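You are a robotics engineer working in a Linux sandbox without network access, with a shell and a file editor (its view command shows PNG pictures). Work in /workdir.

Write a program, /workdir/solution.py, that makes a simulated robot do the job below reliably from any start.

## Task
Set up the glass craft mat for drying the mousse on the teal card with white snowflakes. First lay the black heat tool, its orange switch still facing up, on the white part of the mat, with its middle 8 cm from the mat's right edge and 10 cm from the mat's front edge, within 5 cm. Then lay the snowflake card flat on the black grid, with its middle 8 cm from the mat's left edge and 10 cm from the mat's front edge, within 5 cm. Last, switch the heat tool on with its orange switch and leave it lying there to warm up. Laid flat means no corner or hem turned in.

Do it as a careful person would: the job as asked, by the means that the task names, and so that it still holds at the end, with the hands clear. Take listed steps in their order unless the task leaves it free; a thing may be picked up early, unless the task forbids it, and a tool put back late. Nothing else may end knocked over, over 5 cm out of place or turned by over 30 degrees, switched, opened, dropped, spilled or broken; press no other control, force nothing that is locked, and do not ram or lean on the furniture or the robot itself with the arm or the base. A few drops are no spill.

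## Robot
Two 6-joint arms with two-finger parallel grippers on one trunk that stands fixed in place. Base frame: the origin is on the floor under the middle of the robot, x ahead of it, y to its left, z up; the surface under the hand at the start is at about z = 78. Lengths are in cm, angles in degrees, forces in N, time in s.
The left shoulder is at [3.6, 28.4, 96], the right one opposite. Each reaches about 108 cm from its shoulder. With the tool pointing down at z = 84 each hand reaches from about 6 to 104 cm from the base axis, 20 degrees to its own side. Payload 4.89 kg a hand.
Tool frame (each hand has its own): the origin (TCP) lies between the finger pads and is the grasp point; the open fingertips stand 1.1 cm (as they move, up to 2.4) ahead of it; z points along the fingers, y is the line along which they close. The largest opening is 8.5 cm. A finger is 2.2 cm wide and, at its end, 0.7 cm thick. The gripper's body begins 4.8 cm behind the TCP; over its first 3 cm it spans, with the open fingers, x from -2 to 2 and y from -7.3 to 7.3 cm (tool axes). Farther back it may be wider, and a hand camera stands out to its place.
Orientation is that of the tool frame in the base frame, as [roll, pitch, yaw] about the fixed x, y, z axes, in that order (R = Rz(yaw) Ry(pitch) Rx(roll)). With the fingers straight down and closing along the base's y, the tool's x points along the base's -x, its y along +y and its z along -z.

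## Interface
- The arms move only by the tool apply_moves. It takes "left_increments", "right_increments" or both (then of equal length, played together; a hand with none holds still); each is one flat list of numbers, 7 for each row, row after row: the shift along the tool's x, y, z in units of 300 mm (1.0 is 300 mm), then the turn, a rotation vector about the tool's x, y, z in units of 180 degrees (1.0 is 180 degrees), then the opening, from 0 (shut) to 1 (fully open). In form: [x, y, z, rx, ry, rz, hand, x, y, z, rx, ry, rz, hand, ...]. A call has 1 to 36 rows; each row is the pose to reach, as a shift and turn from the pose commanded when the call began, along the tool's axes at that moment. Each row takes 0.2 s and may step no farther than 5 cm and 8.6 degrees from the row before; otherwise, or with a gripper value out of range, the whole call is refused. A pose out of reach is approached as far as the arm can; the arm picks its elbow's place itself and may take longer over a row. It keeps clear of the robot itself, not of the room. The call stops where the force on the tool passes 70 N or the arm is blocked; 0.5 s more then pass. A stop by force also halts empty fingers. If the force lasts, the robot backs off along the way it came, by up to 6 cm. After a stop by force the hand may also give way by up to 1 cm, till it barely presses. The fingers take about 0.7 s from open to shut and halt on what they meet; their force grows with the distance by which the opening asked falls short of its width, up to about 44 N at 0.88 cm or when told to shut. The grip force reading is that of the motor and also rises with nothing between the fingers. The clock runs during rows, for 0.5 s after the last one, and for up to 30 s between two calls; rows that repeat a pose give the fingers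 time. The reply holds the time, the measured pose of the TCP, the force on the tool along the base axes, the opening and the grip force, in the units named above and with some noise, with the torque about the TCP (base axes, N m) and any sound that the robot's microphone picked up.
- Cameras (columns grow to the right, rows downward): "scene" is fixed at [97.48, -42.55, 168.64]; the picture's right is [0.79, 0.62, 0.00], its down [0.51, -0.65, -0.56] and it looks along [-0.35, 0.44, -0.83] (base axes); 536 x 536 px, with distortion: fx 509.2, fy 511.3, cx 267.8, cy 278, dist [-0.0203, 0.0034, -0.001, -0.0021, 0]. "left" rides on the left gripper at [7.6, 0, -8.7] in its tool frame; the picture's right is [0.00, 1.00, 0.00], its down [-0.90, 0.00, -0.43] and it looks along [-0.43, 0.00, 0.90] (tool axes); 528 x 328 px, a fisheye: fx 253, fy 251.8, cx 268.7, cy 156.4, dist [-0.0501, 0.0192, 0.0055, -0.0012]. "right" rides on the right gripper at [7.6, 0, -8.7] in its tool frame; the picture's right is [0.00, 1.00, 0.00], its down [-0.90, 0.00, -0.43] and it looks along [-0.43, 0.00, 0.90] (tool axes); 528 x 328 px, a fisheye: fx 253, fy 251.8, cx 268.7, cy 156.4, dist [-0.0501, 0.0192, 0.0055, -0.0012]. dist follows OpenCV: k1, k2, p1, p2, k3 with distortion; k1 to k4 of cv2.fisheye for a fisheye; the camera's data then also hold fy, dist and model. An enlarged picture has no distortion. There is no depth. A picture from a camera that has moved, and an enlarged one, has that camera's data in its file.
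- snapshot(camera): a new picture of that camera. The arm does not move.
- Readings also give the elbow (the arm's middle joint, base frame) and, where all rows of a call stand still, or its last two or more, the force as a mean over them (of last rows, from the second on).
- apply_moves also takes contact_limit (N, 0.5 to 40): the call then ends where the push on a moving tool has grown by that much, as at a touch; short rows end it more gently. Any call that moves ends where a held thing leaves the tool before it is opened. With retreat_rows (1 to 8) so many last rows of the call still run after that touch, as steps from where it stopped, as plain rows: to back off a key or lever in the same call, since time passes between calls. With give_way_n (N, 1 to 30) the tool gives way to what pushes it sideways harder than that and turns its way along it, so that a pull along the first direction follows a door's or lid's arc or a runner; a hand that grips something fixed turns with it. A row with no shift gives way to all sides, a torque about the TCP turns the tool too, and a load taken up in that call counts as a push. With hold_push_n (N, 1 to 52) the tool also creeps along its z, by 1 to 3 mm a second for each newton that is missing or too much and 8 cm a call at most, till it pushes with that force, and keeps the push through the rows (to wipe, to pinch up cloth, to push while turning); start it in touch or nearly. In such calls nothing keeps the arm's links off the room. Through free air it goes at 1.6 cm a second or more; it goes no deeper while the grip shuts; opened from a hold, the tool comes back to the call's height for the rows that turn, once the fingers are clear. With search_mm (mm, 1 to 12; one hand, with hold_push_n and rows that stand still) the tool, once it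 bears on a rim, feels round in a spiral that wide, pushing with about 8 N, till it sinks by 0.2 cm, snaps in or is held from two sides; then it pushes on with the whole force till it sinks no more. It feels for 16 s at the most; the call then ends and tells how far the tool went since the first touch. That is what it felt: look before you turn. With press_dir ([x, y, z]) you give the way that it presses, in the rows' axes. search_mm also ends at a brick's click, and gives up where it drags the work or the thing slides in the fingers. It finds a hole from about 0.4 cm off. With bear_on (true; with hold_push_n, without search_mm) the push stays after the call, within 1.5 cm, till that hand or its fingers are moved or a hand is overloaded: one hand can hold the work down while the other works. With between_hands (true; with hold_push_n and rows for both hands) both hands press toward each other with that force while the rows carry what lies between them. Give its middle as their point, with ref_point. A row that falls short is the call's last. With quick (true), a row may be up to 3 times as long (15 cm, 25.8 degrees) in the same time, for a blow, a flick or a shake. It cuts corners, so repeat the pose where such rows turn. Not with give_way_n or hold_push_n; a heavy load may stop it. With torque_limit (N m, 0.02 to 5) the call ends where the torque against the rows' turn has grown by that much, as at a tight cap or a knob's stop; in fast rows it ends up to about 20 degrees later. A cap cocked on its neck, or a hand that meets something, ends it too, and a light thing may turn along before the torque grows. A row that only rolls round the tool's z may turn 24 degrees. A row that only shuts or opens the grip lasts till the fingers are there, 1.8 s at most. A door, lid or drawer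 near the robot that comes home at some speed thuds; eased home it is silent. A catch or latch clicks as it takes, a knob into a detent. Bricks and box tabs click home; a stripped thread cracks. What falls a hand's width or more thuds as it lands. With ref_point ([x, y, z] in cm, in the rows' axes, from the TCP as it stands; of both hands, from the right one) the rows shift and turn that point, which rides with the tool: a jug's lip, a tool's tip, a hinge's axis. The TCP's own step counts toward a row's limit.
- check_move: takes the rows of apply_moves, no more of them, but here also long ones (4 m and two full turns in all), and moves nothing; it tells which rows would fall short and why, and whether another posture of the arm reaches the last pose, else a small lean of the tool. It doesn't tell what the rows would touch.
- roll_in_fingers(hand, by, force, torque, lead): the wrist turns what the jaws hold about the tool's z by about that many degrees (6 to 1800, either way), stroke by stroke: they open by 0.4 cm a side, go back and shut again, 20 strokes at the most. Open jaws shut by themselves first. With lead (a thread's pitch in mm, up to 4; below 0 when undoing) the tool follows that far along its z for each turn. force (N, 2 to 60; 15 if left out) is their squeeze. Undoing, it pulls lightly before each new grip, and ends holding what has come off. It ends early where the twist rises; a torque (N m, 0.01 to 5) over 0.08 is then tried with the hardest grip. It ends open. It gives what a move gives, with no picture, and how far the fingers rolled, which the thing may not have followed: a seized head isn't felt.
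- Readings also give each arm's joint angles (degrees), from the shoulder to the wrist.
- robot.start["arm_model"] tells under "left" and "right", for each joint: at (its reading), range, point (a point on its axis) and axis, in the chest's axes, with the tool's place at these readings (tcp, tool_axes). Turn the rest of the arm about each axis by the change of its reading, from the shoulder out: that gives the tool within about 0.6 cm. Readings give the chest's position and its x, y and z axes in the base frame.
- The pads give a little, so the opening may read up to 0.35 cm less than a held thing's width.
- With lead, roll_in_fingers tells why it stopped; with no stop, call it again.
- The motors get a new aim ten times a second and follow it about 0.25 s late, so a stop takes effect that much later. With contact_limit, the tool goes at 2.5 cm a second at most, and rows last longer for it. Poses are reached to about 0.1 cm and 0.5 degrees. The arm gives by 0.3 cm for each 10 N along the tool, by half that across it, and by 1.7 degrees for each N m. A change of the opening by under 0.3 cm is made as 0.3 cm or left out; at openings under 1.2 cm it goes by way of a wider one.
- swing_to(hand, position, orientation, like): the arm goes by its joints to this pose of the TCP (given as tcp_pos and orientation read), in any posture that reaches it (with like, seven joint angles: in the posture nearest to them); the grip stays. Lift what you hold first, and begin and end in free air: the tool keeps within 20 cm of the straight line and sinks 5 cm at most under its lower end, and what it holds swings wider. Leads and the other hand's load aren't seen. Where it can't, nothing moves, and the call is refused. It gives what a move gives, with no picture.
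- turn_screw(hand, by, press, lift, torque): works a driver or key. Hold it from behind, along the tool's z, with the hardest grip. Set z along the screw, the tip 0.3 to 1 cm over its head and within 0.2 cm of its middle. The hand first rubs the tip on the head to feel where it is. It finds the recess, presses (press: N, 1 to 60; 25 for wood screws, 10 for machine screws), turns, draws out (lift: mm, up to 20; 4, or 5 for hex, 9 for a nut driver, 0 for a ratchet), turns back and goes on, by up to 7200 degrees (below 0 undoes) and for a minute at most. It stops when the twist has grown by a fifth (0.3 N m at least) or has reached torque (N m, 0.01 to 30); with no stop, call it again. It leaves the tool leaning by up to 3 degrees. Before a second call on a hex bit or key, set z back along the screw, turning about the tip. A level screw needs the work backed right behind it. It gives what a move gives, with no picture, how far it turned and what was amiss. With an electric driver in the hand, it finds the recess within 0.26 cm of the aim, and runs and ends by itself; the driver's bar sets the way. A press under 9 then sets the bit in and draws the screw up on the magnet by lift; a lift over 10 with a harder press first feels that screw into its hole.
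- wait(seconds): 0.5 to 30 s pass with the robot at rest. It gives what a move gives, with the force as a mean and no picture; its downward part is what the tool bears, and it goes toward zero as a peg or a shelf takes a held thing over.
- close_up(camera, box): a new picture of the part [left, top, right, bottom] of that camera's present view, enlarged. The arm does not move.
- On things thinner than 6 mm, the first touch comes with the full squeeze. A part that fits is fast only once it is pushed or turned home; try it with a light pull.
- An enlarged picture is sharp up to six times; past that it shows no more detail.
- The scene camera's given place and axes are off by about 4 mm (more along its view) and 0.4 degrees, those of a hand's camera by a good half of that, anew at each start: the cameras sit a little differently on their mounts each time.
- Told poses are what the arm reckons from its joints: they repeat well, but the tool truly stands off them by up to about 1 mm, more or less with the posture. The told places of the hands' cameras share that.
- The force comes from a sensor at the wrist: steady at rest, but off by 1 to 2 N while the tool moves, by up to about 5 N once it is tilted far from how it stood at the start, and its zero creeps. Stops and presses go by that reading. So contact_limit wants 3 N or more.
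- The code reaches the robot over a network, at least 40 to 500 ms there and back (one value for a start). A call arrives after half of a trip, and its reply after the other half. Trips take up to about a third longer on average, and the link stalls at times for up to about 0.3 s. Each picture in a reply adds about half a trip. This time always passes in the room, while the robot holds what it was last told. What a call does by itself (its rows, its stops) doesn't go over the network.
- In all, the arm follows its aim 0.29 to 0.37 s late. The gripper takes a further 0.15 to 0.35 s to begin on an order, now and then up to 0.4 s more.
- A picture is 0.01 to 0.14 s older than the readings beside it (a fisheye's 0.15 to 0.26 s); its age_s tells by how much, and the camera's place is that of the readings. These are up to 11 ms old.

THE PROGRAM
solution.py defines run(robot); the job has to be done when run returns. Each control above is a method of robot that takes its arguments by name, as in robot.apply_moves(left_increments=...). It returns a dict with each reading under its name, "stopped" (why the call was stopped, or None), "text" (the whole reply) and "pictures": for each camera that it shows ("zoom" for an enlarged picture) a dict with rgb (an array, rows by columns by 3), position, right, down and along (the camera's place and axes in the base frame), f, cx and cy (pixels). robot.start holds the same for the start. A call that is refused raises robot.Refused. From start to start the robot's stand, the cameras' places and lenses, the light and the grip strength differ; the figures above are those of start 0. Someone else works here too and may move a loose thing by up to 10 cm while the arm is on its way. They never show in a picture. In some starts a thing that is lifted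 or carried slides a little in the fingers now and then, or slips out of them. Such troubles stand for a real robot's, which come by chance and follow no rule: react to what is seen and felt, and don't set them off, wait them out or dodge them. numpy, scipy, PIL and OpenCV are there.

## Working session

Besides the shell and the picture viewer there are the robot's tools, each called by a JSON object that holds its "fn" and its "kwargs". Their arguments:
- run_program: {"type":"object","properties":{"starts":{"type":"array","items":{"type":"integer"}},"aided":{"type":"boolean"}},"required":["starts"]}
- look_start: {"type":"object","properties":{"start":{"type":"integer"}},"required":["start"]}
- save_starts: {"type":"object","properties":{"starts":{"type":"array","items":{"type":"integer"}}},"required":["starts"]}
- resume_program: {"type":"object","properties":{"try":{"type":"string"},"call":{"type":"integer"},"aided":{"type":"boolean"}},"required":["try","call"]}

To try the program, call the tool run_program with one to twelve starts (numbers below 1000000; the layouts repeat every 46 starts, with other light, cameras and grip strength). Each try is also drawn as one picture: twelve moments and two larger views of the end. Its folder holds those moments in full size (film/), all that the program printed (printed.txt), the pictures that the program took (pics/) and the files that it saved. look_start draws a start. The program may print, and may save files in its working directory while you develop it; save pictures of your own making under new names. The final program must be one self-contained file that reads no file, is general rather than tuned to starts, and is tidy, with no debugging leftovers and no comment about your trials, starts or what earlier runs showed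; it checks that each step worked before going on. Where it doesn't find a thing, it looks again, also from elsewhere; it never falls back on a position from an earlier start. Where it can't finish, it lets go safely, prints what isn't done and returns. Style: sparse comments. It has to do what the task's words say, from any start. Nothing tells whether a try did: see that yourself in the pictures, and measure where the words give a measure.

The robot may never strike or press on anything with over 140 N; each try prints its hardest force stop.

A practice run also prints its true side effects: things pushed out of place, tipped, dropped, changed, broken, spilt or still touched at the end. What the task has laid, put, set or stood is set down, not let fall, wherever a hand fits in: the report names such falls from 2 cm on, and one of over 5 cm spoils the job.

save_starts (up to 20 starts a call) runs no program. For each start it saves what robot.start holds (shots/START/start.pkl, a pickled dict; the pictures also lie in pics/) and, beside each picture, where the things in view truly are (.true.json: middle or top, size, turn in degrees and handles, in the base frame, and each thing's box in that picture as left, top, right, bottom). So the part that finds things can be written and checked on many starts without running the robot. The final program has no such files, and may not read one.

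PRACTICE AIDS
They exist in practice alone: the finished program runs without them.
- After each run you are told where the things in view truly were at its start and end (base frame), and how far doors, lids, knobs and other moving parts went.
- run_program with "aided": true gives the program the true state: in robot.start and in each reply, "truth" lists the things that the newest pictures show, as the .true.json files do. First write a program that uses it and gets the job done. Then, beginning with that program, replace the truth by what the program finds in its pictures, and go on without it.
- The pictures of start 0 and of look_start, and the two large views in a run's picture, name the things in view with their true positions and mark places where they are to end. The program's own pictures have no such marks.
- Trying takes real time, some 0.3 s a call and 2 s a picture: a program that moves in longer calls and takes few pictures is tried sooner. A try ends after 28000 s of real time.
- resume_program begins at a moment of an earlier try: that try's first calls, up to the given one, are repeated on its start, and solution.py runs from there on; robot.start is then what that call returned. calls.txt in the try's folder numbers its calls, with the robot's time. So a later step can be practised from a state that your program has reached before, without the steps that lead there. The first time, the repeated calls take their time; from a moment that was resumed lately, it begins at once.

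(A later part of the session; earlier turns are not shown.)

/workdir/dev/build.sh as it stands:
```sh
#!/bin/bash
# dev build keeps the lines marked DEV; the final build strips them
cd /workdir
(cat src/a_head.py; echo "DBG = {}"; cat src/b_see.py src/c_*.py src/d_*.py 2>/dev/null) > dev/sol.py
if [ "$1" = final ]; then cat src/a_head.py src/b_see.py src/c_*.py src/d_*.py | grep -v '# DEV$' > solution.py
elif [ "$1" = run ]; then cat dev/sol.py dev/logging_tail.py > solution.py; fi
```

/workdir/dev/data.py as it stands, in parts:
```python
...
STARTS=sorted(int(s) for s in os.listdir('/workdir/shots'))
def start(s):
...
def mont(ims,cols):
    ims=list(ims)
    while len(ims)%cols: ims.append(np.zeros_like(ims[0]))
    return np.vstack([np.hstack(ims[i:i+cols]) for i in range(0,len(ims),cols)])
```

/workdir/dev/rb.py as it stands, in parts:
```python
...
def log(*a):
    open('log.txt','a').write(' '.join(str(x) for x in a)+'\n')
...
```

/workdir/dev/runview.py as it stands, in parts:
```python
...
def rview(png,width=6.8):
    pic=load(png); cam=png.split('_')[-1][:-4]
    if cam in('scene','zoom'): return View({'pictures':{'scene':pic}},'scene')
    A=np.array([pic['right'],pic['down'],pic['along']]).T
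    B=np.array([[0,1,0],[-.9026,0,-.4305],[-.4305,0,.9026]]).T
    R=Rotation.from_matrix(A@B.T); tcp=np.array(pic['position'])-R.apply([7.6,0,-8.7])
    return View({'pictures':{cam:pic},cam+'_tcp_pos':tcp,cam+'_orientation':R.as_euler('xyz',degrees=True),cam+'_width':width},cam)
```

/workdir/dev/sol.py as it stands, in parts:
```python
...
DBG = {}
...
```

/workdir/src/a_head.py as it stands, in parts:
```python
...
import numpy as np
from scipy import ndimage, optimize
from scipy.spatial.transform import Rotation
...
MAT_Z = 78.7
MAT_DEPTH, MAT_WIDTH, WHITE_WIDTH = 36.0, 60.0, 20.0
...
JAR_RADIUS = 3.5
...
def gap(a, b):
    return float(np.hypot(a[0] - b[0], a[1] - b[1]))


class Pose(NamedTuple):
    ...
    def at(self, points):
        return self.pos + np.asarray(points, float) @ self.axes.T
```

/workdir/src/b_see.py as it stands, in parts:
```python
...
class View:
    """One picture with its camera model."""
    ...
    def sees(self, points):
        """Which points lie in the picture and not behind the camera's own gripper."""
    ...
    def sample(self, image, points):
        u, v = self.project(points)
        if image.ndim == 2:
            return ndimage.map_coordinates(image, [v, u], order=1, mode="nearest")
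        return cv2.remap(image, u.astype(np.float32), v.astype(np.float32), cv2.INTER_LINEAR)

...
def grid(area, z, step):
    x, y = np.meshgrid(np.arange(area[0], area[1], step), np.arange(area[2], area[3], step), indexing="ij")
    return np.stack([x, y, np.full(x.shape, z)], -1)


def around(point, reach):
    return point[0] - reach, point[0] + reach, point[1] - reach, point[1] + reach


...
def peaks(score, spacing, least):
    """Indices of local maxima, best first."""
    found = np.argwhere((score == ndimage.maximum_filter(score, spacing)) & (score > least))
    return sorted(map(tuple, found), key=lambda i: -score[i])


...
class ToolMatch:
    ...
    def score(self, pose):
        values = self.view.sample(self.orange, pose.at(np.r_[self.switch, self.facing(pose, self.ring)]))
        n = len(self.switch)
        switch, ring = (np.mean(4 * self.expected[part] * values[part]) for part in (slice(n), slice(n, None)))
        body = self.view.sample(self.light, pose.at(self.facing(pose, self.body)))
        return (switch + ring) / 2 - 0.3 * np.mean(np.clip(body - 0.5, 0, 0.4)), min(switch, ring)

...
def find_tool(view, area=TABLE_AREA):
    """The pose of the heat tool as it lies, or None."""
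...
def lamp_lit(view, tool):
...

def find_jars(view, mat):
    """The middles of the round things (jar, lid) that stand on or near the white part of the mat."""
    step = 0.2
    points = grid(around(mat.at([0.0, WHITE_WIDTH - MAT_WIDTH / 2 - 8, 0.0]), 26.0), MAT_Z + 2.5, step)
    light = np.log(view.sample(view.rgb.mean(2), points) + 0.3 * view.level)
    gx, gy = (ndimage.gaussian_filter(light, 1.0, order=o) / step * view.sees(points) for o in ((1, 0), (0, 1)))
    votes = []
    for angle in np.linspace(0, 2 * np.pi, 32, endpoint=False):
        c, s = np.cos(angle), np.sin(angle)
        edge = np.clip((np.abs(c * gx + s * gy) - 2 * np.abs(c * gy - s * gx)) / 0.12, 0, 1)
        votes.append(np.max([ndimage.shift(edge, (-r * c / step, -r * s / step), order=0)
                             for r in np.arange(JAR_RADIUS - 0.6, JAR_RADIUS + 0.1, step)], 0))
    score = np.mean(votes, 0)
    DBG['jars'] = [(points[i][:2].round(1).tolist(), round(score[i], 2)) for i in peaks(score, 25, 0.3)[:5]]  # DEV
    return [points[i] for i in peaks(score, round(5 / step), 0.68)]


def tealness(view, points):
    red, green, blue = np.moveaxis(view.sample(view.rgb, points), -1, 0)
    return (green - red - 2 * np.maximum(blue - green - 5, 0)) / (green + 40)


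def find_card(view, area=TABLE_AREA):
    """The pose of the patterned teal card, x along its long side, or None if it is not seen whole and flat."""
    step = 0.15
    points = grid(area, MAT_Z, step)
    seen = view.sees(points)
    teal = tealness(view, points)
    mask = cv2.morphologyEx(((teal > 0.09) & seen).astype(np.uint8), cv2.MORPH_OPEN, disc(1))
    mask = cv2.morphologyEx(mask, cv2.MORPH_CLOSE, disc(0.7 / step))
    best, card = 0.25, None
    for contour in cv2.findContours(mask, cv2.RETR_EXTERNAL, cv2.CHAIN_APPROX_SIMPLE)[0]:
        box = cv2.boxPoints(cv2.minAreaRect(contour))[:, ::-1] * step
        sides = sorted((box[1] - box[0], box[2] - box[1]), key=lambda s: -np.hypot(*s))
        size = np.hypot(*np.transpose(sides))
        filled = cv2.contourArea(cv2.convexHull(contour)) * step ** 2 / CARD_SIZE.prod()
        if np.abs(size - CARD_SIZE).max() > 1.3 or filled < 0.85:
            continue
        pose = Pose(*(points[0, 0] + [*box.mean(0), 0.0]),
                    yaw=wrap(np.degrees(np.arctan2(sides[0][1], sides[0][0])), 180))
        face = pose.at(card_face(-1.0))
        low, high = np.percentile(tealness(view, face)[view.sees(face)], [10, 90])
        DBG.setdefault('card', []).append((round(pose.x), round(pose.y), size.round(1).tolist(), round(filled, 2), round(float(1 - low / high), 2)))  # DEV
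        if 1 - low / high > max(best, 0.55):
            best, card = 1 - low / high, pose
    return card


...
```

```bash
cd /workdir && cat dev/t5.py dev/data.py dev/runview.py dev/show.py dev/rb.py; ls runs
```

```text
from runview import *
J=[];C=[]
for s in STARTS:
    d,T=start(s); c,ya=T['mat']; mat=Pose(*c,MAT_Z,0,0,ya)
    find_jars(View(d,'right'),mat)
    tj=[mat.at([4.6,-16.6,0]),mat.at([12.4,-25.4,0])]
    r=[]
    for t in tj:
        m=[(gap(p,t),q) for p,q in DBG['jars'] if gap(p,t)<2]; r+=list(m[0]) if m else [9,0]
    r.append(max([q for p,q in DBG['jars'] if min(gap(p,t) for t in tj)>2]+[0])); J.append(r)
    for k in('left','scene'):
        DBG['card']=[]; p=find_card(View(d,k))
        tc=T['teal snowflake card']['centre']
        for e in DBG['card']: C.append((k,gap(e,tc)<3,e[-1]))
        if p and gap(p,tc)>2: print('wrong',s,k,DBG['card'])
print('jar err,score,lid err,score,false\n',np.percentile(J,[0,10,50,90,100],axis=0).round(2))
for k in('left','scene'):
  for b in(True,False):
    x=[e[2] for e in C if e[0]==k and e[1]==b]; print(k,b,len(x),np.percentile(x,[0,50,100]) if x else '')
for s in [3,4,6,7,8,9,10,11,12,13]:
    d,T=start(s); c,ya=T['mat']; mat=Pose(*c,MAT_Z,0,0,ya); tc=T['teal snowflake card']['centre']
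    find_jars(rview(sorted(glob.glob(f'runs/008_start{s}/pics/*_right.png'))[2]),mat)
    fs=sorted(glob.glob(f'runs/008_start{s}/pics/*_left.png')); out=[]
    for f in fs[2:5]:
        DBG['card']=[]; v=rview(f); p=find_card(v); ok=card_is_at(v,Pose(*tc,0,0,ya-48.5)); a=DBG['card_at']; no=card_is_at(v,Pose(tc[0],tc[1]+2.5,78.7,0,0,ya-48.5))
        out.append(f"{p and round(gap(p,tc),2)} {[e[2:] for e in DBG['card'] if gap(e,tc)<3]} {ok}{np.round(a[1:],2)}{no}".replace('np.float64',''))
    print(s,[float(q) for p,q in DBG['jars']][:3],' | '.join(out))
import json,pickle,numpy as np,os,cv2
def unit(a): return np.array([np.cos(np.radians(a)),np.sin(np.radians(a))])
STARTS=sorted(int(s) for s in os.listdir('/workdir/shots'))
def start(s):
    T={}
    for c in ['scene','left','right']:
        for t in json.load(open(f'/workdir/shots/{s}/pics/000_{c}.true.json'))['things']: T[t['name']]=t
    d=pickle.load(open(f'/workdir/shots/{s}/start.pkl','rb'))
    W=np.array(T['white mixing field']['top'][:2]);G=np.array(T['black grid']['top'][:2]); u=(G-W)/np.linalg.norm(G-W)
    ya=np.degrees(np.arctan2(-u[0],u[1]))
    T['mat']=(W+8.33*unit(ya)+24.55*unit(ya+90),ya)
    return d,T
def load(png):
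    d=json.load(open(png[:-4]+'.json')); d['rgb']=cv2.imread(png)[...,::-1].copy(); return d
def mont(ims,cols):
    ims=list(ims)
    while len(ims)%cols: ims.append(np.zeros_like(ims[0]))
    return np.vstack([np.hstack(ims[i:i+cols]) for i in range(0,len(ims),cols)])
import sys,time,glob,json; sys.path.insert(0,'dev')
from sol import *
from data import *
def rview(png,width=6.8):
    pic=load(png); cam=png.split('_')[-1][:-4]
    if cam in('scene','zoom'): return View({'pictures':{'scene':pic}},'scene')
    A=np.array([pic['right'],pic['down'],pic['along']]).T
    B=np.array([[0,1,0],[-.9026,0,-.4305],[-.4305,0,.9026]]).T
    R=Rotation.from_matrix(A@B.T); tcp=np.array(pic['position'])-R.apply([7.6,0,-8.7])
    return View({'pictures':{cam:pic},cam+'_tcp_pos':tcp,cam+'_orientation':R.as_euler('xyz',degrees=True),cam+'_width':width},cam)
import sys,cv2,numpy as np
out=sys.argv[1]; cols=int(sys.argv[2]); sc=float(sys.argv[3])
ims=[cv2.imread(f) for f in sys.argv[4:]]
ims=[cv2.resize(i,None,fx=sc,fy=sc,interpolation=cv2.INTER_CUBIC if sc>1 else cv2.INTER_AREA) for i in ims]
H=max(i.shape[0] for i in ims);W=max(i.shape[1] for i in ims)
o=[]
for f,i in zip(sys.argv[4:],ims):
    c=np.zeros((H,W,3),np.uint8);c[:i.shape[0],:i.shape[1]]=i
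    cv2.putText(c,'/'.join(f.split('/')[-3:]).replace('/pics',''),(3,14),0,0.45,(0,255,255),1);o.append(c)
while len(o)%cols:o.append(np.zeros_like(o[0]))
cv2.imwrite(out,np.vstack([np.hstack(o[i:i+cols]) for i in range(0,len(o),cols)]))
import numpy as np, cv2
from scipy.spatial.transform import Rotation as Rot
LOG=[]
def log(*a):
    open('log.txt','a').write(' '.join(str(x) for x in a)+'\n')
def rmat(rpy): return Rot.from_euler('xyz',rpy,degrees=True).as_matrix()
def down(yaw):
    return Rot.from_euler('z',yaw,degrees=True).as_matrix()@np.diag([-1.,1,-1])
def unit(a): return np.array([np.cos(np.radians(a)),np.sin(np.radians(a))])
def T(r,n):
    for t in r['truth']:
        if t['name']==n: return t
class Arms:
    def __init__(s,robot):
        s.r=robot; s.last=robot.start
        s.p={h:np.array(robot.start[h+'_tcp_pos'],float) for h in('left','right')}
        s.R={h:rmat(robot.start[h+'_orientation']) for h in('left','right')}
        s.g={h:min(1,robot.start[h+'_width']/8.5) for h in('left','right')}
    def go(s,h,p=None,R=None,g=None,step=4.0,hold=0,**kw):
        p0,R0=s.p[h],s.R[h]
        p=p0 if p is None else np.array(p,float); R=R0 if R is None else R; g=s.g[h] if g is None else g
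        d=R0.T@(p-p0); rv=Rot.from_matrix(R0.T@R).as_rotvec(degrees=True)
        n=int(max(1,np.ceil(np.linalg.norm(d)/step),np.ceil(np.linalg.norm(rv)/8)))
        rows=[]
        for i in list(range(1,n+1))+[n]*hold: rows+=list(d*i/n/30)+list(rv*i/n/180)+[g]
        r=s.r.apply_moves(**{h+'_increments':[float(x) for x in rows]},**kw)
        s.last=r; s.g[h]=g
        if r['stopped']: s.p[h]=np.array(r[h+'_tcp_pos'],float); s.R[h]=rmat(r[h+'_orientation'])
        else: s.p[h]=p; s.R[h]=R
        log(h,np.round(p,2),'->',r[h+'_tcp_pos'],r[h+'_orientation'],'F',r[h+'_wrist_force'],'w',r[h+'_width'],r[h+'_gripper_force'],(r['stopped'] or '')[:70],r['time_s'],{k:v for k,v in r.items() if 'sound' in k or 'hear' in k})
        return r
    def rep(s,cam,*names):
        r=s.r.snapshot(camera=cam)
        for n in names:
            t=T(r,n); log('   ',{k:v for k,v in (t or {}).items() if k in('name','centre','yaw','tilt','own_corners','now','axis','top_z','lies_open')})
        return r
002_start1
004_start0
005_start0
006_start0
006_start1
006_start2
007_start0
007_start5
008_start10
008_start11
008_start12
008_start13
008_start3
008_start4
008_start6
008_start7
008_start8
008_start9
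```

```bash
cd /workdir && cat solution.py; python dev/show.py dev/a.png 2 1.3 start0/pics/000_scene.png start0/pics/000_right.png start0/pics/000_left.png $(ls runs/008_start3/pics/*_right.png | sed -n 3p); ls runs/008_start3/pics; cat runs/008_start3/log.txt | cut -c1-260
```

```text
import numpy as np, cv2
from scipy.spatial.transform import Rotation as Rot
LOG=[]
def log(*a):
    open('log.txt','a').write(' '.join(str(x) for x in a)+'\n')
def rmat(rpy): return Rot.from_euler('xyz',rpy,degrees=True).as_matrix()
def down(yaw):
    return Rot.from_euler('z',yaw,degrees=True).as_matrix()@np.diag([-1.,1,-1])
def unit(a): return np.array([np.cos(np.radians(a)),np.sin(np.radians(a))])
def T(r,n):
    for t in r['truth']:
        if t['name']==n: return t
class Arms:
    def __init__(s,robot):
        s.r=robot; s.last=robot.start
        s.p={h:np.array(robot.start[h+'_tcp_pos'],float) for h in('left','right')}
        s.R={h:rmat(robot.start[h+'_orientation']) for h in('left','right')}
        s.g={h:min(1,robot.start[h+'_width']/8.5) for h in('left','right')}
    def go(s,h,p=None,R=None,g=None,step=4.0,hold=0,**kw):
        p0,R0=s.p[h],s.R[h]
        p=p0 if p is None else np.array(p,float); R=R0 if R is None else R; g=s.g[h] if g is None else g
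        d=R0.T@(p-p0); rv=Rot.from_matrix(R0.T@R).as_rotvec(degrees=True)
        n=int(max(1,np.ceil(np.linalg.norm(d)/step),np.ceil(np.linalg.norm(rv)/8)))
        rows=[]
        for i in list(range(1,n+1))+[n]*hold: rows+=list(d*i/n/30)+list(rv*i/n/180)+[g]
        r=s.r.apply_moves(**{h+'_increments':[float(x) for x in rows]},**kw)
        s.last=r; s.g[h]=g
        if r['stopped']: s.p[h]=np.array(r[h+'_tcp_pos'],float); s.R[h]=rmat(r[h+'_orientation'])
        else: s.p[h]=p; s.R[h]=R
        log(h,np.round(p,2),'->',r[h+'_tcp_pos'],r[h+'_orientation'],'F',r[h+'_wrist_force'],'w',r[h+'_width'],r[h+'_gripper_force'],(r['stopped'] or '')[:70],r['time_s'],{k:v for k,v in r.items() if 'sound' in k or 'hear' in k})
        return r
    def rep(s,cam,*names):
        r=s.r.snapshot(camera=cam)
        for n in names:
            t=T(r,n); log('   ',{k:v for k,v in (t or {}).items() if k in('name','centre','yaw','tilt','own_corners','now','axis','top_z','lies_open')})
        return r
def run(robot):
    A=Arms(robot); seen={}
    def look(cam,tag):
        r=robot.snapshot(camera=cam)
        for t in r['truth']:
            if 'centre' not in t: continue
            c=np.array(t['centre']); n=t['name']
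            if n not in seen or np.linalg.norm(c-seen[n])>0.6 :
                if n in seen: log('MOVED',tag,n,seen[n],c,t.get('yaw'),t.get('tilt'),t.get('axis'))
                seen[n]=c
        return r
    def pose(r):
        t=T(r,'heat tool'); return np.array(t['centre'][:2]),t['yaw']
    r=look('scene','start'); look('left','start'); look('right','start')
    w=T(r,'white mixing field'); my=w['yaw']+90
    goal=np.array(w['top'][:2])+0.45*unit(my)+2.55*unit(my+90); ya2=my-5
    cgoal=goal+43.9*unit(my+90)
    for attempt in range(3):
        c,ya=pose(r); g=c-2.6*unit(ya)
        A.go('right',[*g,100],down(ya),0.8)
        r=look('right','above tool 100'); c,ya=pose(r); g=c-2.6*unit(ya)
        A.go('right',[*g,89],down(ya),0.8)
        r=look('right','above tool 89'); c,ya=pose(r); g=c-2.6*unit(ya)
        A.go('right',[*g,89],down(ya),0.8)
        A.go('right',[*g,81.2],down(ya),contact_limit=8)
        look('right','at tool')
        A.go('right',g=0)
        g2=goal-2.6*unit(ya2)
        for p,R in [([*g,83.9],down(ya)),([*(g-3*unit(my)),83.9],down(ya2)),([*(g2-3*unit(my)),83.9],down(ya2)),([*g2,83.9],down(ya2))]:
            r=A.go('right',p,R,step=1.5)
            A.rep('right','heat tool','heat tool switch')
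            if r['stopped']: break
        else:
            A.go('right',[*g2,81.2],step=0.4,contact_limit=7)
        slipped=bool(r['stopped'])
        A.go('right',g=0.8)
        A.go('right',[*A.p['right'][:2],91])
        r=look('right','released')
        if not slipped: break
        log('SLIP'); A.rep('right','heat tool','heat tool switch')
    A.go('right',[58,-32,105],down(0))
    def card(r):
        t=T(r,'teal snowflake card'); oc=np.array(t['own_corners']); e=oc[1]-oc[0]
        return np.array(t['centre'][:2]),np.degrees(np.arctan2(e[1],e[0]))
    r=look('scene','before card'); c,ya=card(r)
    A.go('left',[*c,100],down(ya),0.8)
    r=look('left','above card 100'); c,ya=card(r)
    A.go('left',[*c,88],down(ya))
    r=look('left','above card 88'); c,ya=card(r)
    A.go('left',[*c,82],down(ya))
    r=look('left','above card 82'); c,ya=card(r)
    A.go('left',[*c,82],down(ya))
    A.go('left',[*c,79],step=0.3,contact_limit=3)
    A.go('left',[*cgoal,A.p['left'][2]],down(my),step=1,hold_push_n=4)
    A.p['left'][2]=A.last['left_tcp_pos'][2]
    A.go('left',[*cgoal,95])
    look('left','card done'); log('cgoal',cgoal); A.rep('left','teal snowflake card')
    A.go('left',[58,25,108])
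    r=look('scene','before switch'); c,ya=pose(r); g=c-2.6*unit(ya)
    A.go('right',[*g,91],down(ya))
    r=look('right','above switch')
000_left.json
000_left.png
000_right.json
000_right.png
000_scene.json
000_scene.png
001_scene.json
001_scene.png
002_left.json
002_left.png
003_right.json
003_right.png
005_right.json
005_right.png
007_right.json
007_right.png
011_right.json
011_right.png
015_right.json
015_right.png
017_right.json
017_right.png
020_right.json
020_right.png
022_right.json
022_right.png
027_right.json
027_right.png
029_scene.json
029_scene.png
031_left.json
031_left.png
033_left.json
033_left.png
036_left.json
036_left.png
042_left.json
042_left.png
043_left.json
043_left.png
045_scene.json
045_scene.png
047_right.json
047_right.png
right [ 74.96  -9.93 100.  ] -> [74.97, -9.85, 100.01] [180.0, 0.1, -132.2] F [-0.4, 0.4, 0.0] w 6.84 0.1  3.0 {}
right [74.96 -9.93 89.  ] -> [74.97, -9.87, 89.03] [179.9, 0.0, -132.1] F [0.1, 0.4, 1.1] w 6.84 0.1  4.4 {}
right [74.96 -9.93 89.  ] -> [74.98, -9.86, 89.06] [-180.0, 0.1, -132.1] F [0.1, 0.0, 1.2] w 6.84 0.1  5.4 {}
right [74.96 -9.93 81.2 ] -> [74.95, -9.89, 81.26] [179.9, 0.0, -132.1] F [-0.1, 0.4, 0.6] w 6.84 0.0  9.2 {}
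right [74.96 -9.93 81.2 ] -> [74.94, -9.89, 81.28] [-180.0, 0.1, -132.1] F [0.0, 0.1, 0.7] w 5.16 20.7  11.2 {}
right [74.96 -9.93 83.9 ] -> [75.04, -9.87, 83.91] [179.9, -0.1, -132.1] F [0.5, 0.6, -3.5] w 5.16 20.7  12.2 {}
    {'name': 'heat tool', 'centre': [76.7, -8.0, 84.0], 'yaw': 48.0, 'tilt': 1}
    {'name': 'heat tool switch', 'centre': [74.4, -10.6, 86.8], 'axis': [-0.74, 0.67, 0.01], 'now': 0.0}
right [ 71.96 -10.09  83.9 ] -> [71.99, -10.05, 83.88] [179.9, -0.1, 178.0] F [0.6, 0.7, -2.6] w 5.16 21.3  14.4 {}
    {'name': 'heat tool', 'centre': [74.5, -10.1, 83.9], 'yaw': -2.0, 'tilt': 1}
    {'name': 'heat tool switch', 'centre': [71.1, -10.0, 86.7], 'axis': [0.03, 1.0, 0.01], 'now': 0.0}
right [ 73.22 -23.1   83.9 ] -> [73.26, -23.09, 83.93] [179.9, -0.1, 178.0] F [0.2, 0.9, -2.3] w 5.16 20.8  17.0 {}
    {'name': 'heat tool', 'centre': [75.9, -23.2, 83.6], 'yaw': -2.0, 'tilt': 4}
    {'name': 'heat tool switch', 'centre': [72.5, -23.1, 86.6], 'axis': [0.03, 1.0, 0.01], 'now': 0.0}
right [ 76.22 -22.94  83.9 ] -> [76.25, -22.84, 83.94] [179.9, -0.1, 178.0] F [0.1, 0.4, -2.7] w 5.16 21.2  18.4 {}
    {'name': 'heat tool', 'centre': [78.8, -22.9, 83.6], 'yaw': -2.0, 'tilt': 4}
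    {'name': 'heat tool switch', 'centre': [75.5, -22.8, 86.6], 'axis': [0.03, 1.0, 0.01], 'now': 0.0}
right [ 76.22 -22.94  81.2 ] -> [76.28, -22.89, 81.54] [179.9, 0.6, 178.1] F [-1.7, 1.7, 3.2] w 5.16 20.5  20.5 {}
right [ 76.22 -22.94  81.2 ] -> [76.29, -22.89, 81.55] [179.9, 0.4, 178.1] F [-0.1, 0.7, 0.4] w 6.81 0.0  22.4 {}
right [ 76.22 -22.94  91.  ] -> [76.29, -22.91, 91.0] [-180.0, -0.1, 178.1] F [0.0, 0.8, -0.4] w 6.81 0.2  23.7 {}
MOVED released heat tool [76.7 -8.  81.3] [ 78.8 -23.1  81.3] -2.0 2 None
MOVED released heat tool switch [ 74.4 -10.6  84.1] [ 75.3 -23.1  84.1] None None [0.03, 1.0, 0.04]
MOVED released wire stand [ 80.9 -10.2  81.3] [ 79.8 -27.7  81.1] None None [0.0, -0.04, 1.0]
MOVED released heat tool cord [ 79.8 -41.   78.8] [ 73.5 -40.4  78.8] None None None
right [ 58. -32. 105.] -> [58.0, -31.99, 105.02] [-179.9, 0.3, 179.9] F [0.3, 0.9, -0.2] w 6.81 0.0  25.9 {}
left [ 83.1   4.7 100. ] -> [83.06, 4.75, 100.11] [179.8, 0.0, 134.3] F [-0.3, -0.5, 0.6] w 6.84 0.0  28.6 {}
left [83.1  4.7 88. ] -> [83.12, 4.73, 88.06] [179.8, 0.1, 134.4] F [0.1, -0.4, 0.7] w 6.84 0.1  30.0 {}
left [83.1  4.7 82. ] -> [83.13, 4.73, 82.07] [179.8, 0.1, 134.4] F [0.0, -0.9, 0.8] w 6.84 0.1  31.2 {}
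left [83.1  4.7 82. ] -> [83.13, 4.73, 82.04] [179.8, 0.1, 134.4] F [-0.5, -0.6, 0.6] w 6.84 0.1  32.2 {}
left [83.1  4.7 79. ] -> [83.14, 4.71, 80.52] [179.9, 0.1, 134.4] F [-0.2, 0.1, 2.0] w 6.84 0.7 stopped in row 7 (left hand): the force on the tool changed by as much 34.2 {}
left [76.52 20.81 80.52] -> [76.56, 20.82, 80.48] [180.0, 0.1, -177.2] F [-0.4, -0.5, 3.6] w 6.84 0.4  38.4 {}
left [76.52 20.81 95.  ] -> [76.54, 20.84, 94.91] [180.0, 0.1, -177.3] F [0.1, 0.0, 0.5] w 6.84 0.0  39.9 {}
MOVED card done teal snowflake card [83.1  4.7 78.7] [76.6 20.8 78.7] None None None
cgoal [76.51837812 20.80989307]
    {'name': 'teal snowflake card', 'centre': [76.6, 20.8, 78.7], 'top_z': 78.7, 'own_corners': [[69.8, 15.1, 78.7], [83.8, 15.7, 78.7], [83.3, 26.5, 78.7], [69.4, 25.9, 78.7]], 'lies_open': 1.0}
left [ 58.  25. 108.] -> [58.16, 25.1, 107.99] [180.0, 0.1, -177.3] F [-0.1, 0.0, 0.9] w 6.84 0.1  42.8 {}
right [ 76.2  -23.01  91.  ] -> [76.28, -23.03, 91.02] [-179.9, -0.1, 177.9] F [-0.5, 0.3, 0.2] w 6.81 0.1  45.2 {}
```

View /workdir/dev/a.png

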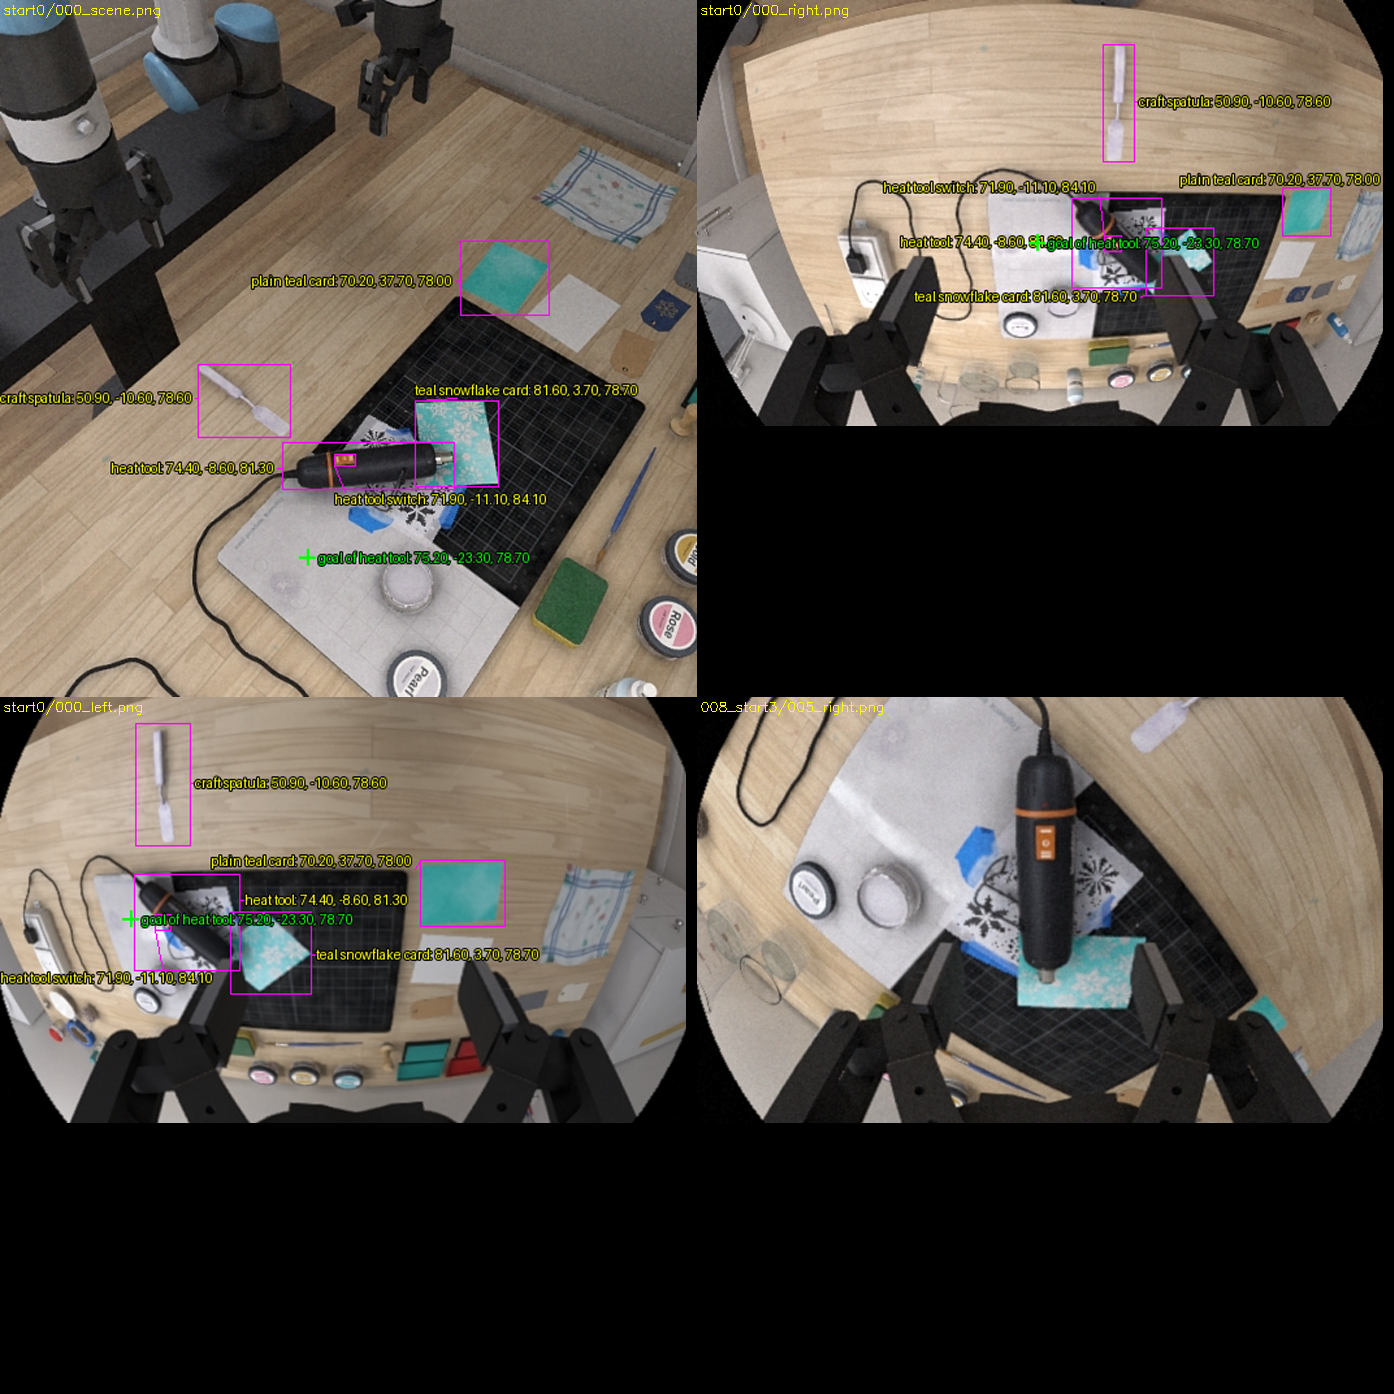

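```bash
cd /workdir && dev/build.sh && cat > dev/t6.py <<'EOF'
from runview import *
ims=[]
for v,s in [(View(start(3)[0],'right'),3),(rview('runs/008_start3/pics/005_right.png'),3),(View(start(3)[0],'scene'),3),(View(start(8)[0],'right'),8)]:
    d,T=start(s); c,ya=T['mat']; mat=Pose(*c,MAT_Z,0,0,ya)
    step=0.2
    points = grid(around(mat.at([0.0, WHITE_WIDTH - MAT_WIDTH / 2 - 8, 0.0]), 26.0), MAT_Z + 2.5, step)
    light = np.log(v.sample(v.rgb.mean(2), points) + 0.3 * v.level)
    gx, gy = (ndimage.gaussian_filter(light, 1.0, order=o) / step * v.sees(points) for o in ((1, 0), (0, 1)))
    print(light.dtype, light.min(), light.max(), np.percentile(np.hypot(gx,gy),[10,50,90,99]))
    find_jars(v,mat); print(DBG['jars'], mat.at([[4.6,-16.6,0],[12.4,-25.4,0]]).round(1))
    ims.append(cv2.resize(v.sample(v.rgb,points).astype(np.uint8)[...,::-1],None,fx=1.5,fy=1.5))
    ims.append(cv2.resize(cv2.cvtColor(np.clip(np.hypot(gx,gy)*500,0,255).astype(np.uint8),cv2.COLOR_GRAY2BGR),None,fx=1.5,fy=1.5))
ims=[i[:390,:390] for i in ims]
cv2.imwrite('dev/a.png',mont(ims,4))
EOF
python dev/t6.py
```

```text
float32 3.9988186 5.6552496 [0.         0.04261132 0.35745758 1.05516391]
[([97.3, -25.2], np.float64(1.0)), ([97.3, -25.0], np.float64(1.0)), ([97.3, -24.8], np.float64(1.0)), ([97.5, -25.2], np.float64(1.0)), ([97.5, -25.0], np.float64(1.0))] [[ 91.  -17.   78.7]
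 [ 99.2 -25.4  78.7]]
float32 4.0503154 5.7251754 [0.         0.02894347 0.28944308 1.24002994]
[([97.3, -24.8], np.float64(1.0)), ([97.5, -25.4], np.float64(1.0)), ([97.5, -25.2], np.float64(1.0)), ([97.5, -25.0], np.float64(1.0)), ([97.5, -24.8], np.float64(1.0))] [[ 91.  -17.   78.7]
 [ 99.2 -25.4  78.7]]
float32 3.7830381 5.5498905 [0.         0.05093088 0.4589731  1.2494549 ]
[([98.1, -23.4], np.float64(1.0)), ([98.1, -22.6], np.float64(1.0)), ([98.3, -23.6], np.float64(1.0)), ([98.3, -23.4], np.float64(1.0)), ([98.3, -23.2], np.float64(1.0))] [[ 91.  -17.   78.7]
 [ 99.2 -25.4  78.7]]
float32 3.9196117 5.680887 [0.         0.04550827 0.3751129  1.16784215]
[([89.5, -38.2], np.float64(1.0)), ([89.7, -38.8], np.float64(1.0)), ([89.7, -38.6], np.float64(1.0)), ([89.7, -38.4], np.float64(1.0)), ([89.7, -38.2], np.float64(1.0))] [[ 84.9 -28.5  78.7]
 [ 91.6 -38.2  78.7]]
```

View /workdir/dev/a.png

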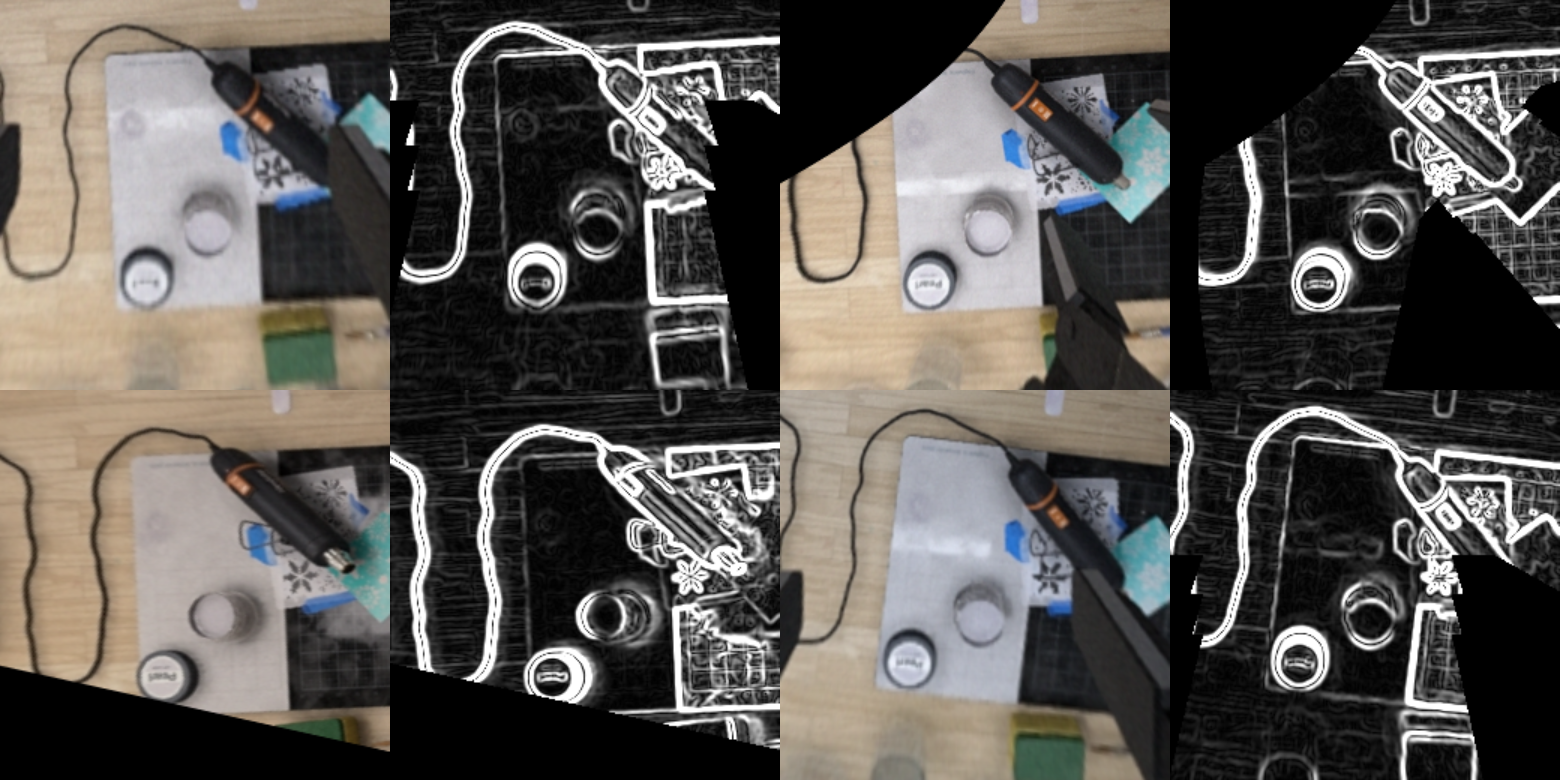

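```bash
cd /workdir && python - <<'EOF'
s=open('src/b_see.py').read()
s=s.replace("""        edge = np.clip((np.abs(c * gx + s * gy) - 2 * np.abs(c * gy - s * gx)) / 0.12, 0, 1)
""","""        edge = np.maximum(np.abs(c * gx + s * gy) - 2 * np.abs(c * gy - s * gx), 0.0)
        edge = edge / (edge + 0.08)
""")
s=s.replace("round(score[i], 2)) for i in peaks(score, 25, 0.3)[:5]]","round(float(score[i]), 2)) for i in peaks(score, 25, 0.1)[:5]]")
s=s.replace("max(best, 0.55)","best").replace("best, card = 0.25, None","best, card = 0.64, None")
open('src/b_see.py','w').write(s)
EOF
dev/build.sh && time python dev/t5.py | cut -c1-220
```

```text
jar err,score,lid err,score,false
 [[0.12 0.   0.67 0.   0.57]
 [0.25 0.68 0.9  0.42 0.6 ]
 [0.62 0.72 1.38 0.89 0.63]
 [0.93 0.77 5.49 0.91 0.77]
 [9.   0.79 9.   0.92 0.91]]
left True 14 [0.7   0.795 0.99 ]
left False 80 [0.14 0.33 0.58]
scene True 65 [0.73 0.9  1.17]
scene False 61 [0.3  0.34 0.42]
3 [0.91, 0.77, 0.64] 0.22 [([14.699999809265137, 11.5], (1.08), 0.86)] True[1. 0.]False | 0.2 [([14.5, 11.199999809265137], (1.06), 0.92)] True[1. 0.]False | 0.17 [([14.399999618530273, 11.100000381469727], (0.96), 0.96)
4 [0.89, 0.74, 0.62] 0.46 [([14.300000190734863, 11.100000381469727], (1.03), 0.9)] True[0.99 0.  ]False | 0.41 [([13.899999618530273, 10.800000190734863], (0.98), 0.96)] True[1. 0.]False | 0.36 [([13.699999809265137, 10
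6 [0.92, 0.79, 0.64] 0.31 [([14.300000190734863, 11.199999809265137], (1.05), 1.02)] True[0.97 0.  ]False | 0.15 [([14.399999618530273, 11.100000381469727], (1.04), 1.08)] True[0.97 0.  ]False | 0.2 [([14.300000190734863
7 [0.92, 0.79, 0.63] 0.35 [([14.5, 11.300000190734863], (1.07), 0.91)] True[1. 0.]False | 0.18 [([14.399999618530273, 11.199999809265137], (1.06), 0.97)] True[1. 0.]False | 0.23 [([14.399999618530273, 11.100000381469727]
8 [0.92, 0.79, 0.61] 0.27 [([14.699999809265137, 11.600000381469727], (1.09), 0.92)] True[0.97 0.  ]False | 0.21 [([14.600000381469727, 11.399999618530273], (1.07), 0.96)] True[0.99 0.  ]False | 0.19 [([14.60000038146972
9 [0.9, 0.75, 0.59] 0.34 [([14.5, 11.300000190734863], (1.05), 0.8)] True[1. 0.]False | 0.29 [([14.100000381469727, 10.899999618530273], (1.0), 0.86)] True[1. 0.]False | 0.37 [([13.800000190734863, 10.600000381469727], (
10 [0.92, 0.77, 0.64] 0.36 [([14.800000190734863, 11.5], (1.11), 0.79)] True[1. 0.]False | 0.39 [([14.600000381469727, 11.300000190734863], (1.06), 0.85)] True[1. 0.]False | 0.49 [([14.600000381469727, 11.199999809265137
11 [0.92, 0.79, 0.62] 0.35 [([14.399999618530273, 11.399999618530273], (1.07), 0.89)] True[0.98 0.  ]False | 0.37 [([14.5, 11.300000190734863], (1.06), 0.95)] True[0.99 0.  ]False | 0.38 [([14.300000190734863, 10.8999996
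12 [0.92, 0.81, 0.62] 0.4 [([14.5, 11.300000190734863], (1.07), 0.91)] True[0.97 0.  ]False | 0.37 [([14.399999618530273, 11.100000381469727], (1.04), 0.97)] True[1. 0.]False | 0.4 [([14.300000190734863, 10.8999996185302
13 [0.92, 0.77, 0.62] 0.04 [([14.600000381469727, 11.399999618530273], (1.08), 0.84)] True[1. 0.]False | 0.11 [([14.5, 11.300000190734863], (1.07), 0.91)] True[1. 0.]False | 0.2 [([14.600000381469727, 11.199999809265137]
real	0m50.147s
user	0m42.779s
sys	0m4.976s
```

```bash
cd /workdir && python - <<'EOF'
s=open('src/b_see.py').read()
a=s.index("def find_jars"); b=s.index("def tealness")
s=s[:a]+'''def find_jars(view, mat):
    """The middles of the round things (jar, lid) that stand on or near the white part of the mat."""
    step = 0.2
    points = grid(around(mat.at([-2.0, (WHITE_WIDTH - MAT_WIDTH) / 2, 0.0]), 22.0), MAT_Z + 2.0, step)
    light = np.log(view.sample(view.rgb.mean(2), points) + 0.3 * view.level)
    slope = sum(unit * ndimage.gaussian_filter(light, 1.0, order=order) / step
                for unit, order in ((1, (1, 0)), (1j, (0, 1))))
    edges = slope ** 2 / (np.abs(slope) ** 2 + 0.08 ** 2) * view.sees(points)
    spokes = grid(around((0.0, 0.0), JAR_RADIUS + 0.5), 0.0, step) @ (1, 1j, 0)
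    rim = (np.abs(np.abs(spokes) - JAR_RADIUS + 0.3) < 0.5) * np.exp(-2j * np.angle(spokes))
    score = signal.fftconvolve(edges, rim, "same").real / np.abs(rim).sum()
    DBG['jars'] = [(points[i][:2].round(1).tolist(), round(float(score[i]), 2)) for i in peaks(score, 25, 0.1)[:5]]  # DEV
    return [points[i] for i in peaks(score, round(5 / step), 0.4)]


'''+s[b:]
open('src/b_see.py','w').write(s)
s=open('src/a_head.py').read().replace("ndimage, optimize","ndimage, optimize, signal"); open('src/a_head.py','w').write(s)
EOF
cat > dev/t6.py <<'EOF'
from runview import *
def ev(v,mat):
    find_jars(v,mat)
    tj=[mat.at([4.6,-16.6,0]),mat.at([12.4,-25.4,0])]
    r=[]
    for t in tj:
        m=[(gap(p,t),q) for p,q in DBG['jars'] if gap(p,t)<3]; r+=list(m[0]) if m else [9,0]
    r.append(max([q for p,q in DBG['jars'] if min(gap(p,t) for t in tj)>3]+[0])); return r
for cam in('right','scene'):
    J=[]
    for s in STARTS:
        d,T=start(s); c,ya=T['mat']; mat=Pose(*c,MAT_Z,0,0,ya); J.append(ev(View(d,cam),mat))
    print(cam,'jar err,score,lid err,score,false\n',np.percentile(J,[0,10,50,90,100],axis=0).round(2))
for i in (2,3):
  J=[]
  for s in [3,4,6,7,8,9,10,11,12,13]:
    d,T=start(s); c,ya=T['mat']; mat=Pose(*c,MAT_Z,0,0,ya)
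    J.append(ev(rview(sorted(glob.glob(f'runs/008_start{s}/pics/*_right.png'))[i]),mat))
  print('hover',i,np.percentile(J,[0,50,100],axis=0).round(2))
EOF
dev/build.sh && python dev/t6.py
```

```text
right jar err,score,lid err,score,false
 [[0.21 0.   0.09 0.76 0.35]
 [0.77 0.59 0.29 0.8  0.38]
 [1.18 0.64 0.64 0.84 0.41]
 [1.67 0.68 1.23 0.87 0.45]
 [9.   0.7  1.74 0.89 0.46]]
scene jar err,score,lid err,score,false
 [[0.04 0.   0.14 0.   0.28]
 [0.48 0.54 0.32 0.32 0.35]
 [1.14 0.59 1.12 0.58 0.43]
 [2.24 0.66 2.84 0.91 0.52]
 [9.   0.77 9.   0.93 0.69]]
hover 2 [[0.43 0.61 0.13 0.86 0.4 ]
 [1.03 0.64 0.44 0.9  0.42]
 [1.43 0.65 1.11 0.92 0.53]]
hover 3 [[1.06 0.49 0.26 0.83 0.42]
 [1.81 0.52 0.72 0.88 0.45]
 [2.33 0.55 1.58 0.9  0.48]]
```

```bash
cd /workdir && sed -i 's/MAT_Z + 2.0, step)/MAT_Z + 2.6, step)/; s/round(5 \/ step), 0.4)\]/round(5 \/ step), 0.52)]/' src/b_see.py && dev/build.sh && ls runs/008_start3 runs/007_start0/pics | head -80; cat > dev/t7.py <<'EOF'
from runview import *
ims=[]
for s in (0,5):
  for f in sorted(glob.glob(f'runs/007_start{s}/pics/*_right.png'))[-5:]:
    v=rview(f); t=find_tool(v)
    print(f[-26:], v.hand[0].round(1), t and np.round(t,1), t and lamp_lit(v,t), DBG.get('lamp'))
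    if t: ims.append(cv2.resize(v.sample(v.rgb,t.at(grid((-8.5,-1,-2,2),2.65,0.025))).astype(np.uint8)[...,::-1],(160,300)))
for s in [3,4,6,7,8,9,10,11,12,13]:
    f=sorted(glob.glob(f'runs/008_start{s}/pics/*_right.png'))[-1]; v=rview(f); t=find_tool(v); print(s,lamp_lit(v,t),DBG['lamp'])
    ims.append(cv2.resize(v.sample(v.rgb,t.at(grid((-8.5,-1,-2,2),2.65,0.025))).astype(np.uint8)[...,::-1],(160,300)))
cv2.imwrite('dev/a.png',mont(ims,10))
EOF
python dev/t7.py
```

```text
runs/007_start0/pics:
000_left.json
000_left.png
000_right.json
000_right.png
000_scene.json
000_scene.png
002_right.json
002_right.png
008_right.json
008_right.png
011_right.json
011_right.png
013_right.json
013_right.png
015_right.json
015_right.png
020_right.json
020_right.png
021_zoom.json
021_zoom.png
026_right.json
026_right.png
028_right.json
028_right.png
031_right.json
031_right.png
033_right.json
033_right.png
036_right.json
036_right.png
038_right.json
038_right.png
040_right.json
040_right.png
043_right.json
043_right.png
045_right.json
045_right.png
047_right.json
047_right.png
051_right.json
051_right.png
052_zoom.json
052_zoom.png
055_right.json
055_right.png
056_zoom.json
056_zoom.png

runs/008_start3:
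calls.txt
film
film.png
log.txt
pics
printed.txt
solution.py
_start0/pics/043_right.png [ 73.6 -23.8  86.4] [ 75.4 -23.6  81.3  13.2   0.   -8.7] True (np.float32(253.40334), np.float32(59.05442))
_start0/pics/045_right.png [ 73.6 -23.8  86.4] [ 75.4 -23.6  81.3   7.8   0.   -3.9] True (np.float32(254.32803), np.float32(62.22406))
_start0/pics/047_right.png [ 73.7 -23.8  86.3] [ 75.4 -23.7  81.3   7.9   0.   -4.4] True (np.float32(254.09273), np.float32(63.338406))
_start0/pics/051_right.png [ 73.  -23.5  91. ] [ 75.3 -23.8  81.3   2.5   0.   -4.6] True (np.float32(254.2694), np.float32(74.36923))
_start0/pics/055_right.png [ 73.1 -23.5  91. ] [ 75.3 -23.8  81.3   2.5   0.   -4.6] True (np.float32(254.31084), np.float32(80.72998))
_start5/pics/042_right.png [ 67.3 -35.1  86.4] [ 69.2 -35.7  81.3   6.1   0.   -9.8] True (np.float32(254.70796), np.float32(51.575676))
_start5/pics/044_right.png [ 67.3 -35.1  86.4] [ 69.1 -35.6  81.3   5.9   0.   -8.5] True (np.float32(254.37108), np.float32(51.131474))
_start5/pics/046_right.png [ 67.3 -35.   86.4] [ 69.1 -35.6  81.3   5.8   0.   -8.6] True (np.float32(254.6367), np.float32(48.652367))
_start5/pics/050_right.png [ 66.8 -35.1  91. ] [ 68.9 -35.6  81.3   1.3   0.  -11.2] True (np.float32(249.80127), np.float32(59.951073))
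_start5/pics/054_right.png [ 66.8 -35.1  91. ] [ 68.9 -35.6  81.3   1.2   0.  -11.3] True (np.float32(252.5218), np.float32(61.538628))
3 False (np.float32(73.274506), np.float32(40.960503))
4 False (np.float32(65.84966), np.float32(33.86798))
6 False (np.float32(62.28953), np.float32(33.17963))
7 False (np.float32(61.798603), np.float32(31.314135))
8 False (np.float32(61.06436), np.float32(30.016819))
9 False (np.float32(59.843353), np.float32(30.767805))
10 False (np.float32(61.952618), np.float32(33.20348))
11 False (np.float32(82.27933), np.float32(44.380062))
12 False (np.float32(72.16351), np.float32(37.56711))
13 False (np.float32(55.163124), np.float32(30.009056))
```

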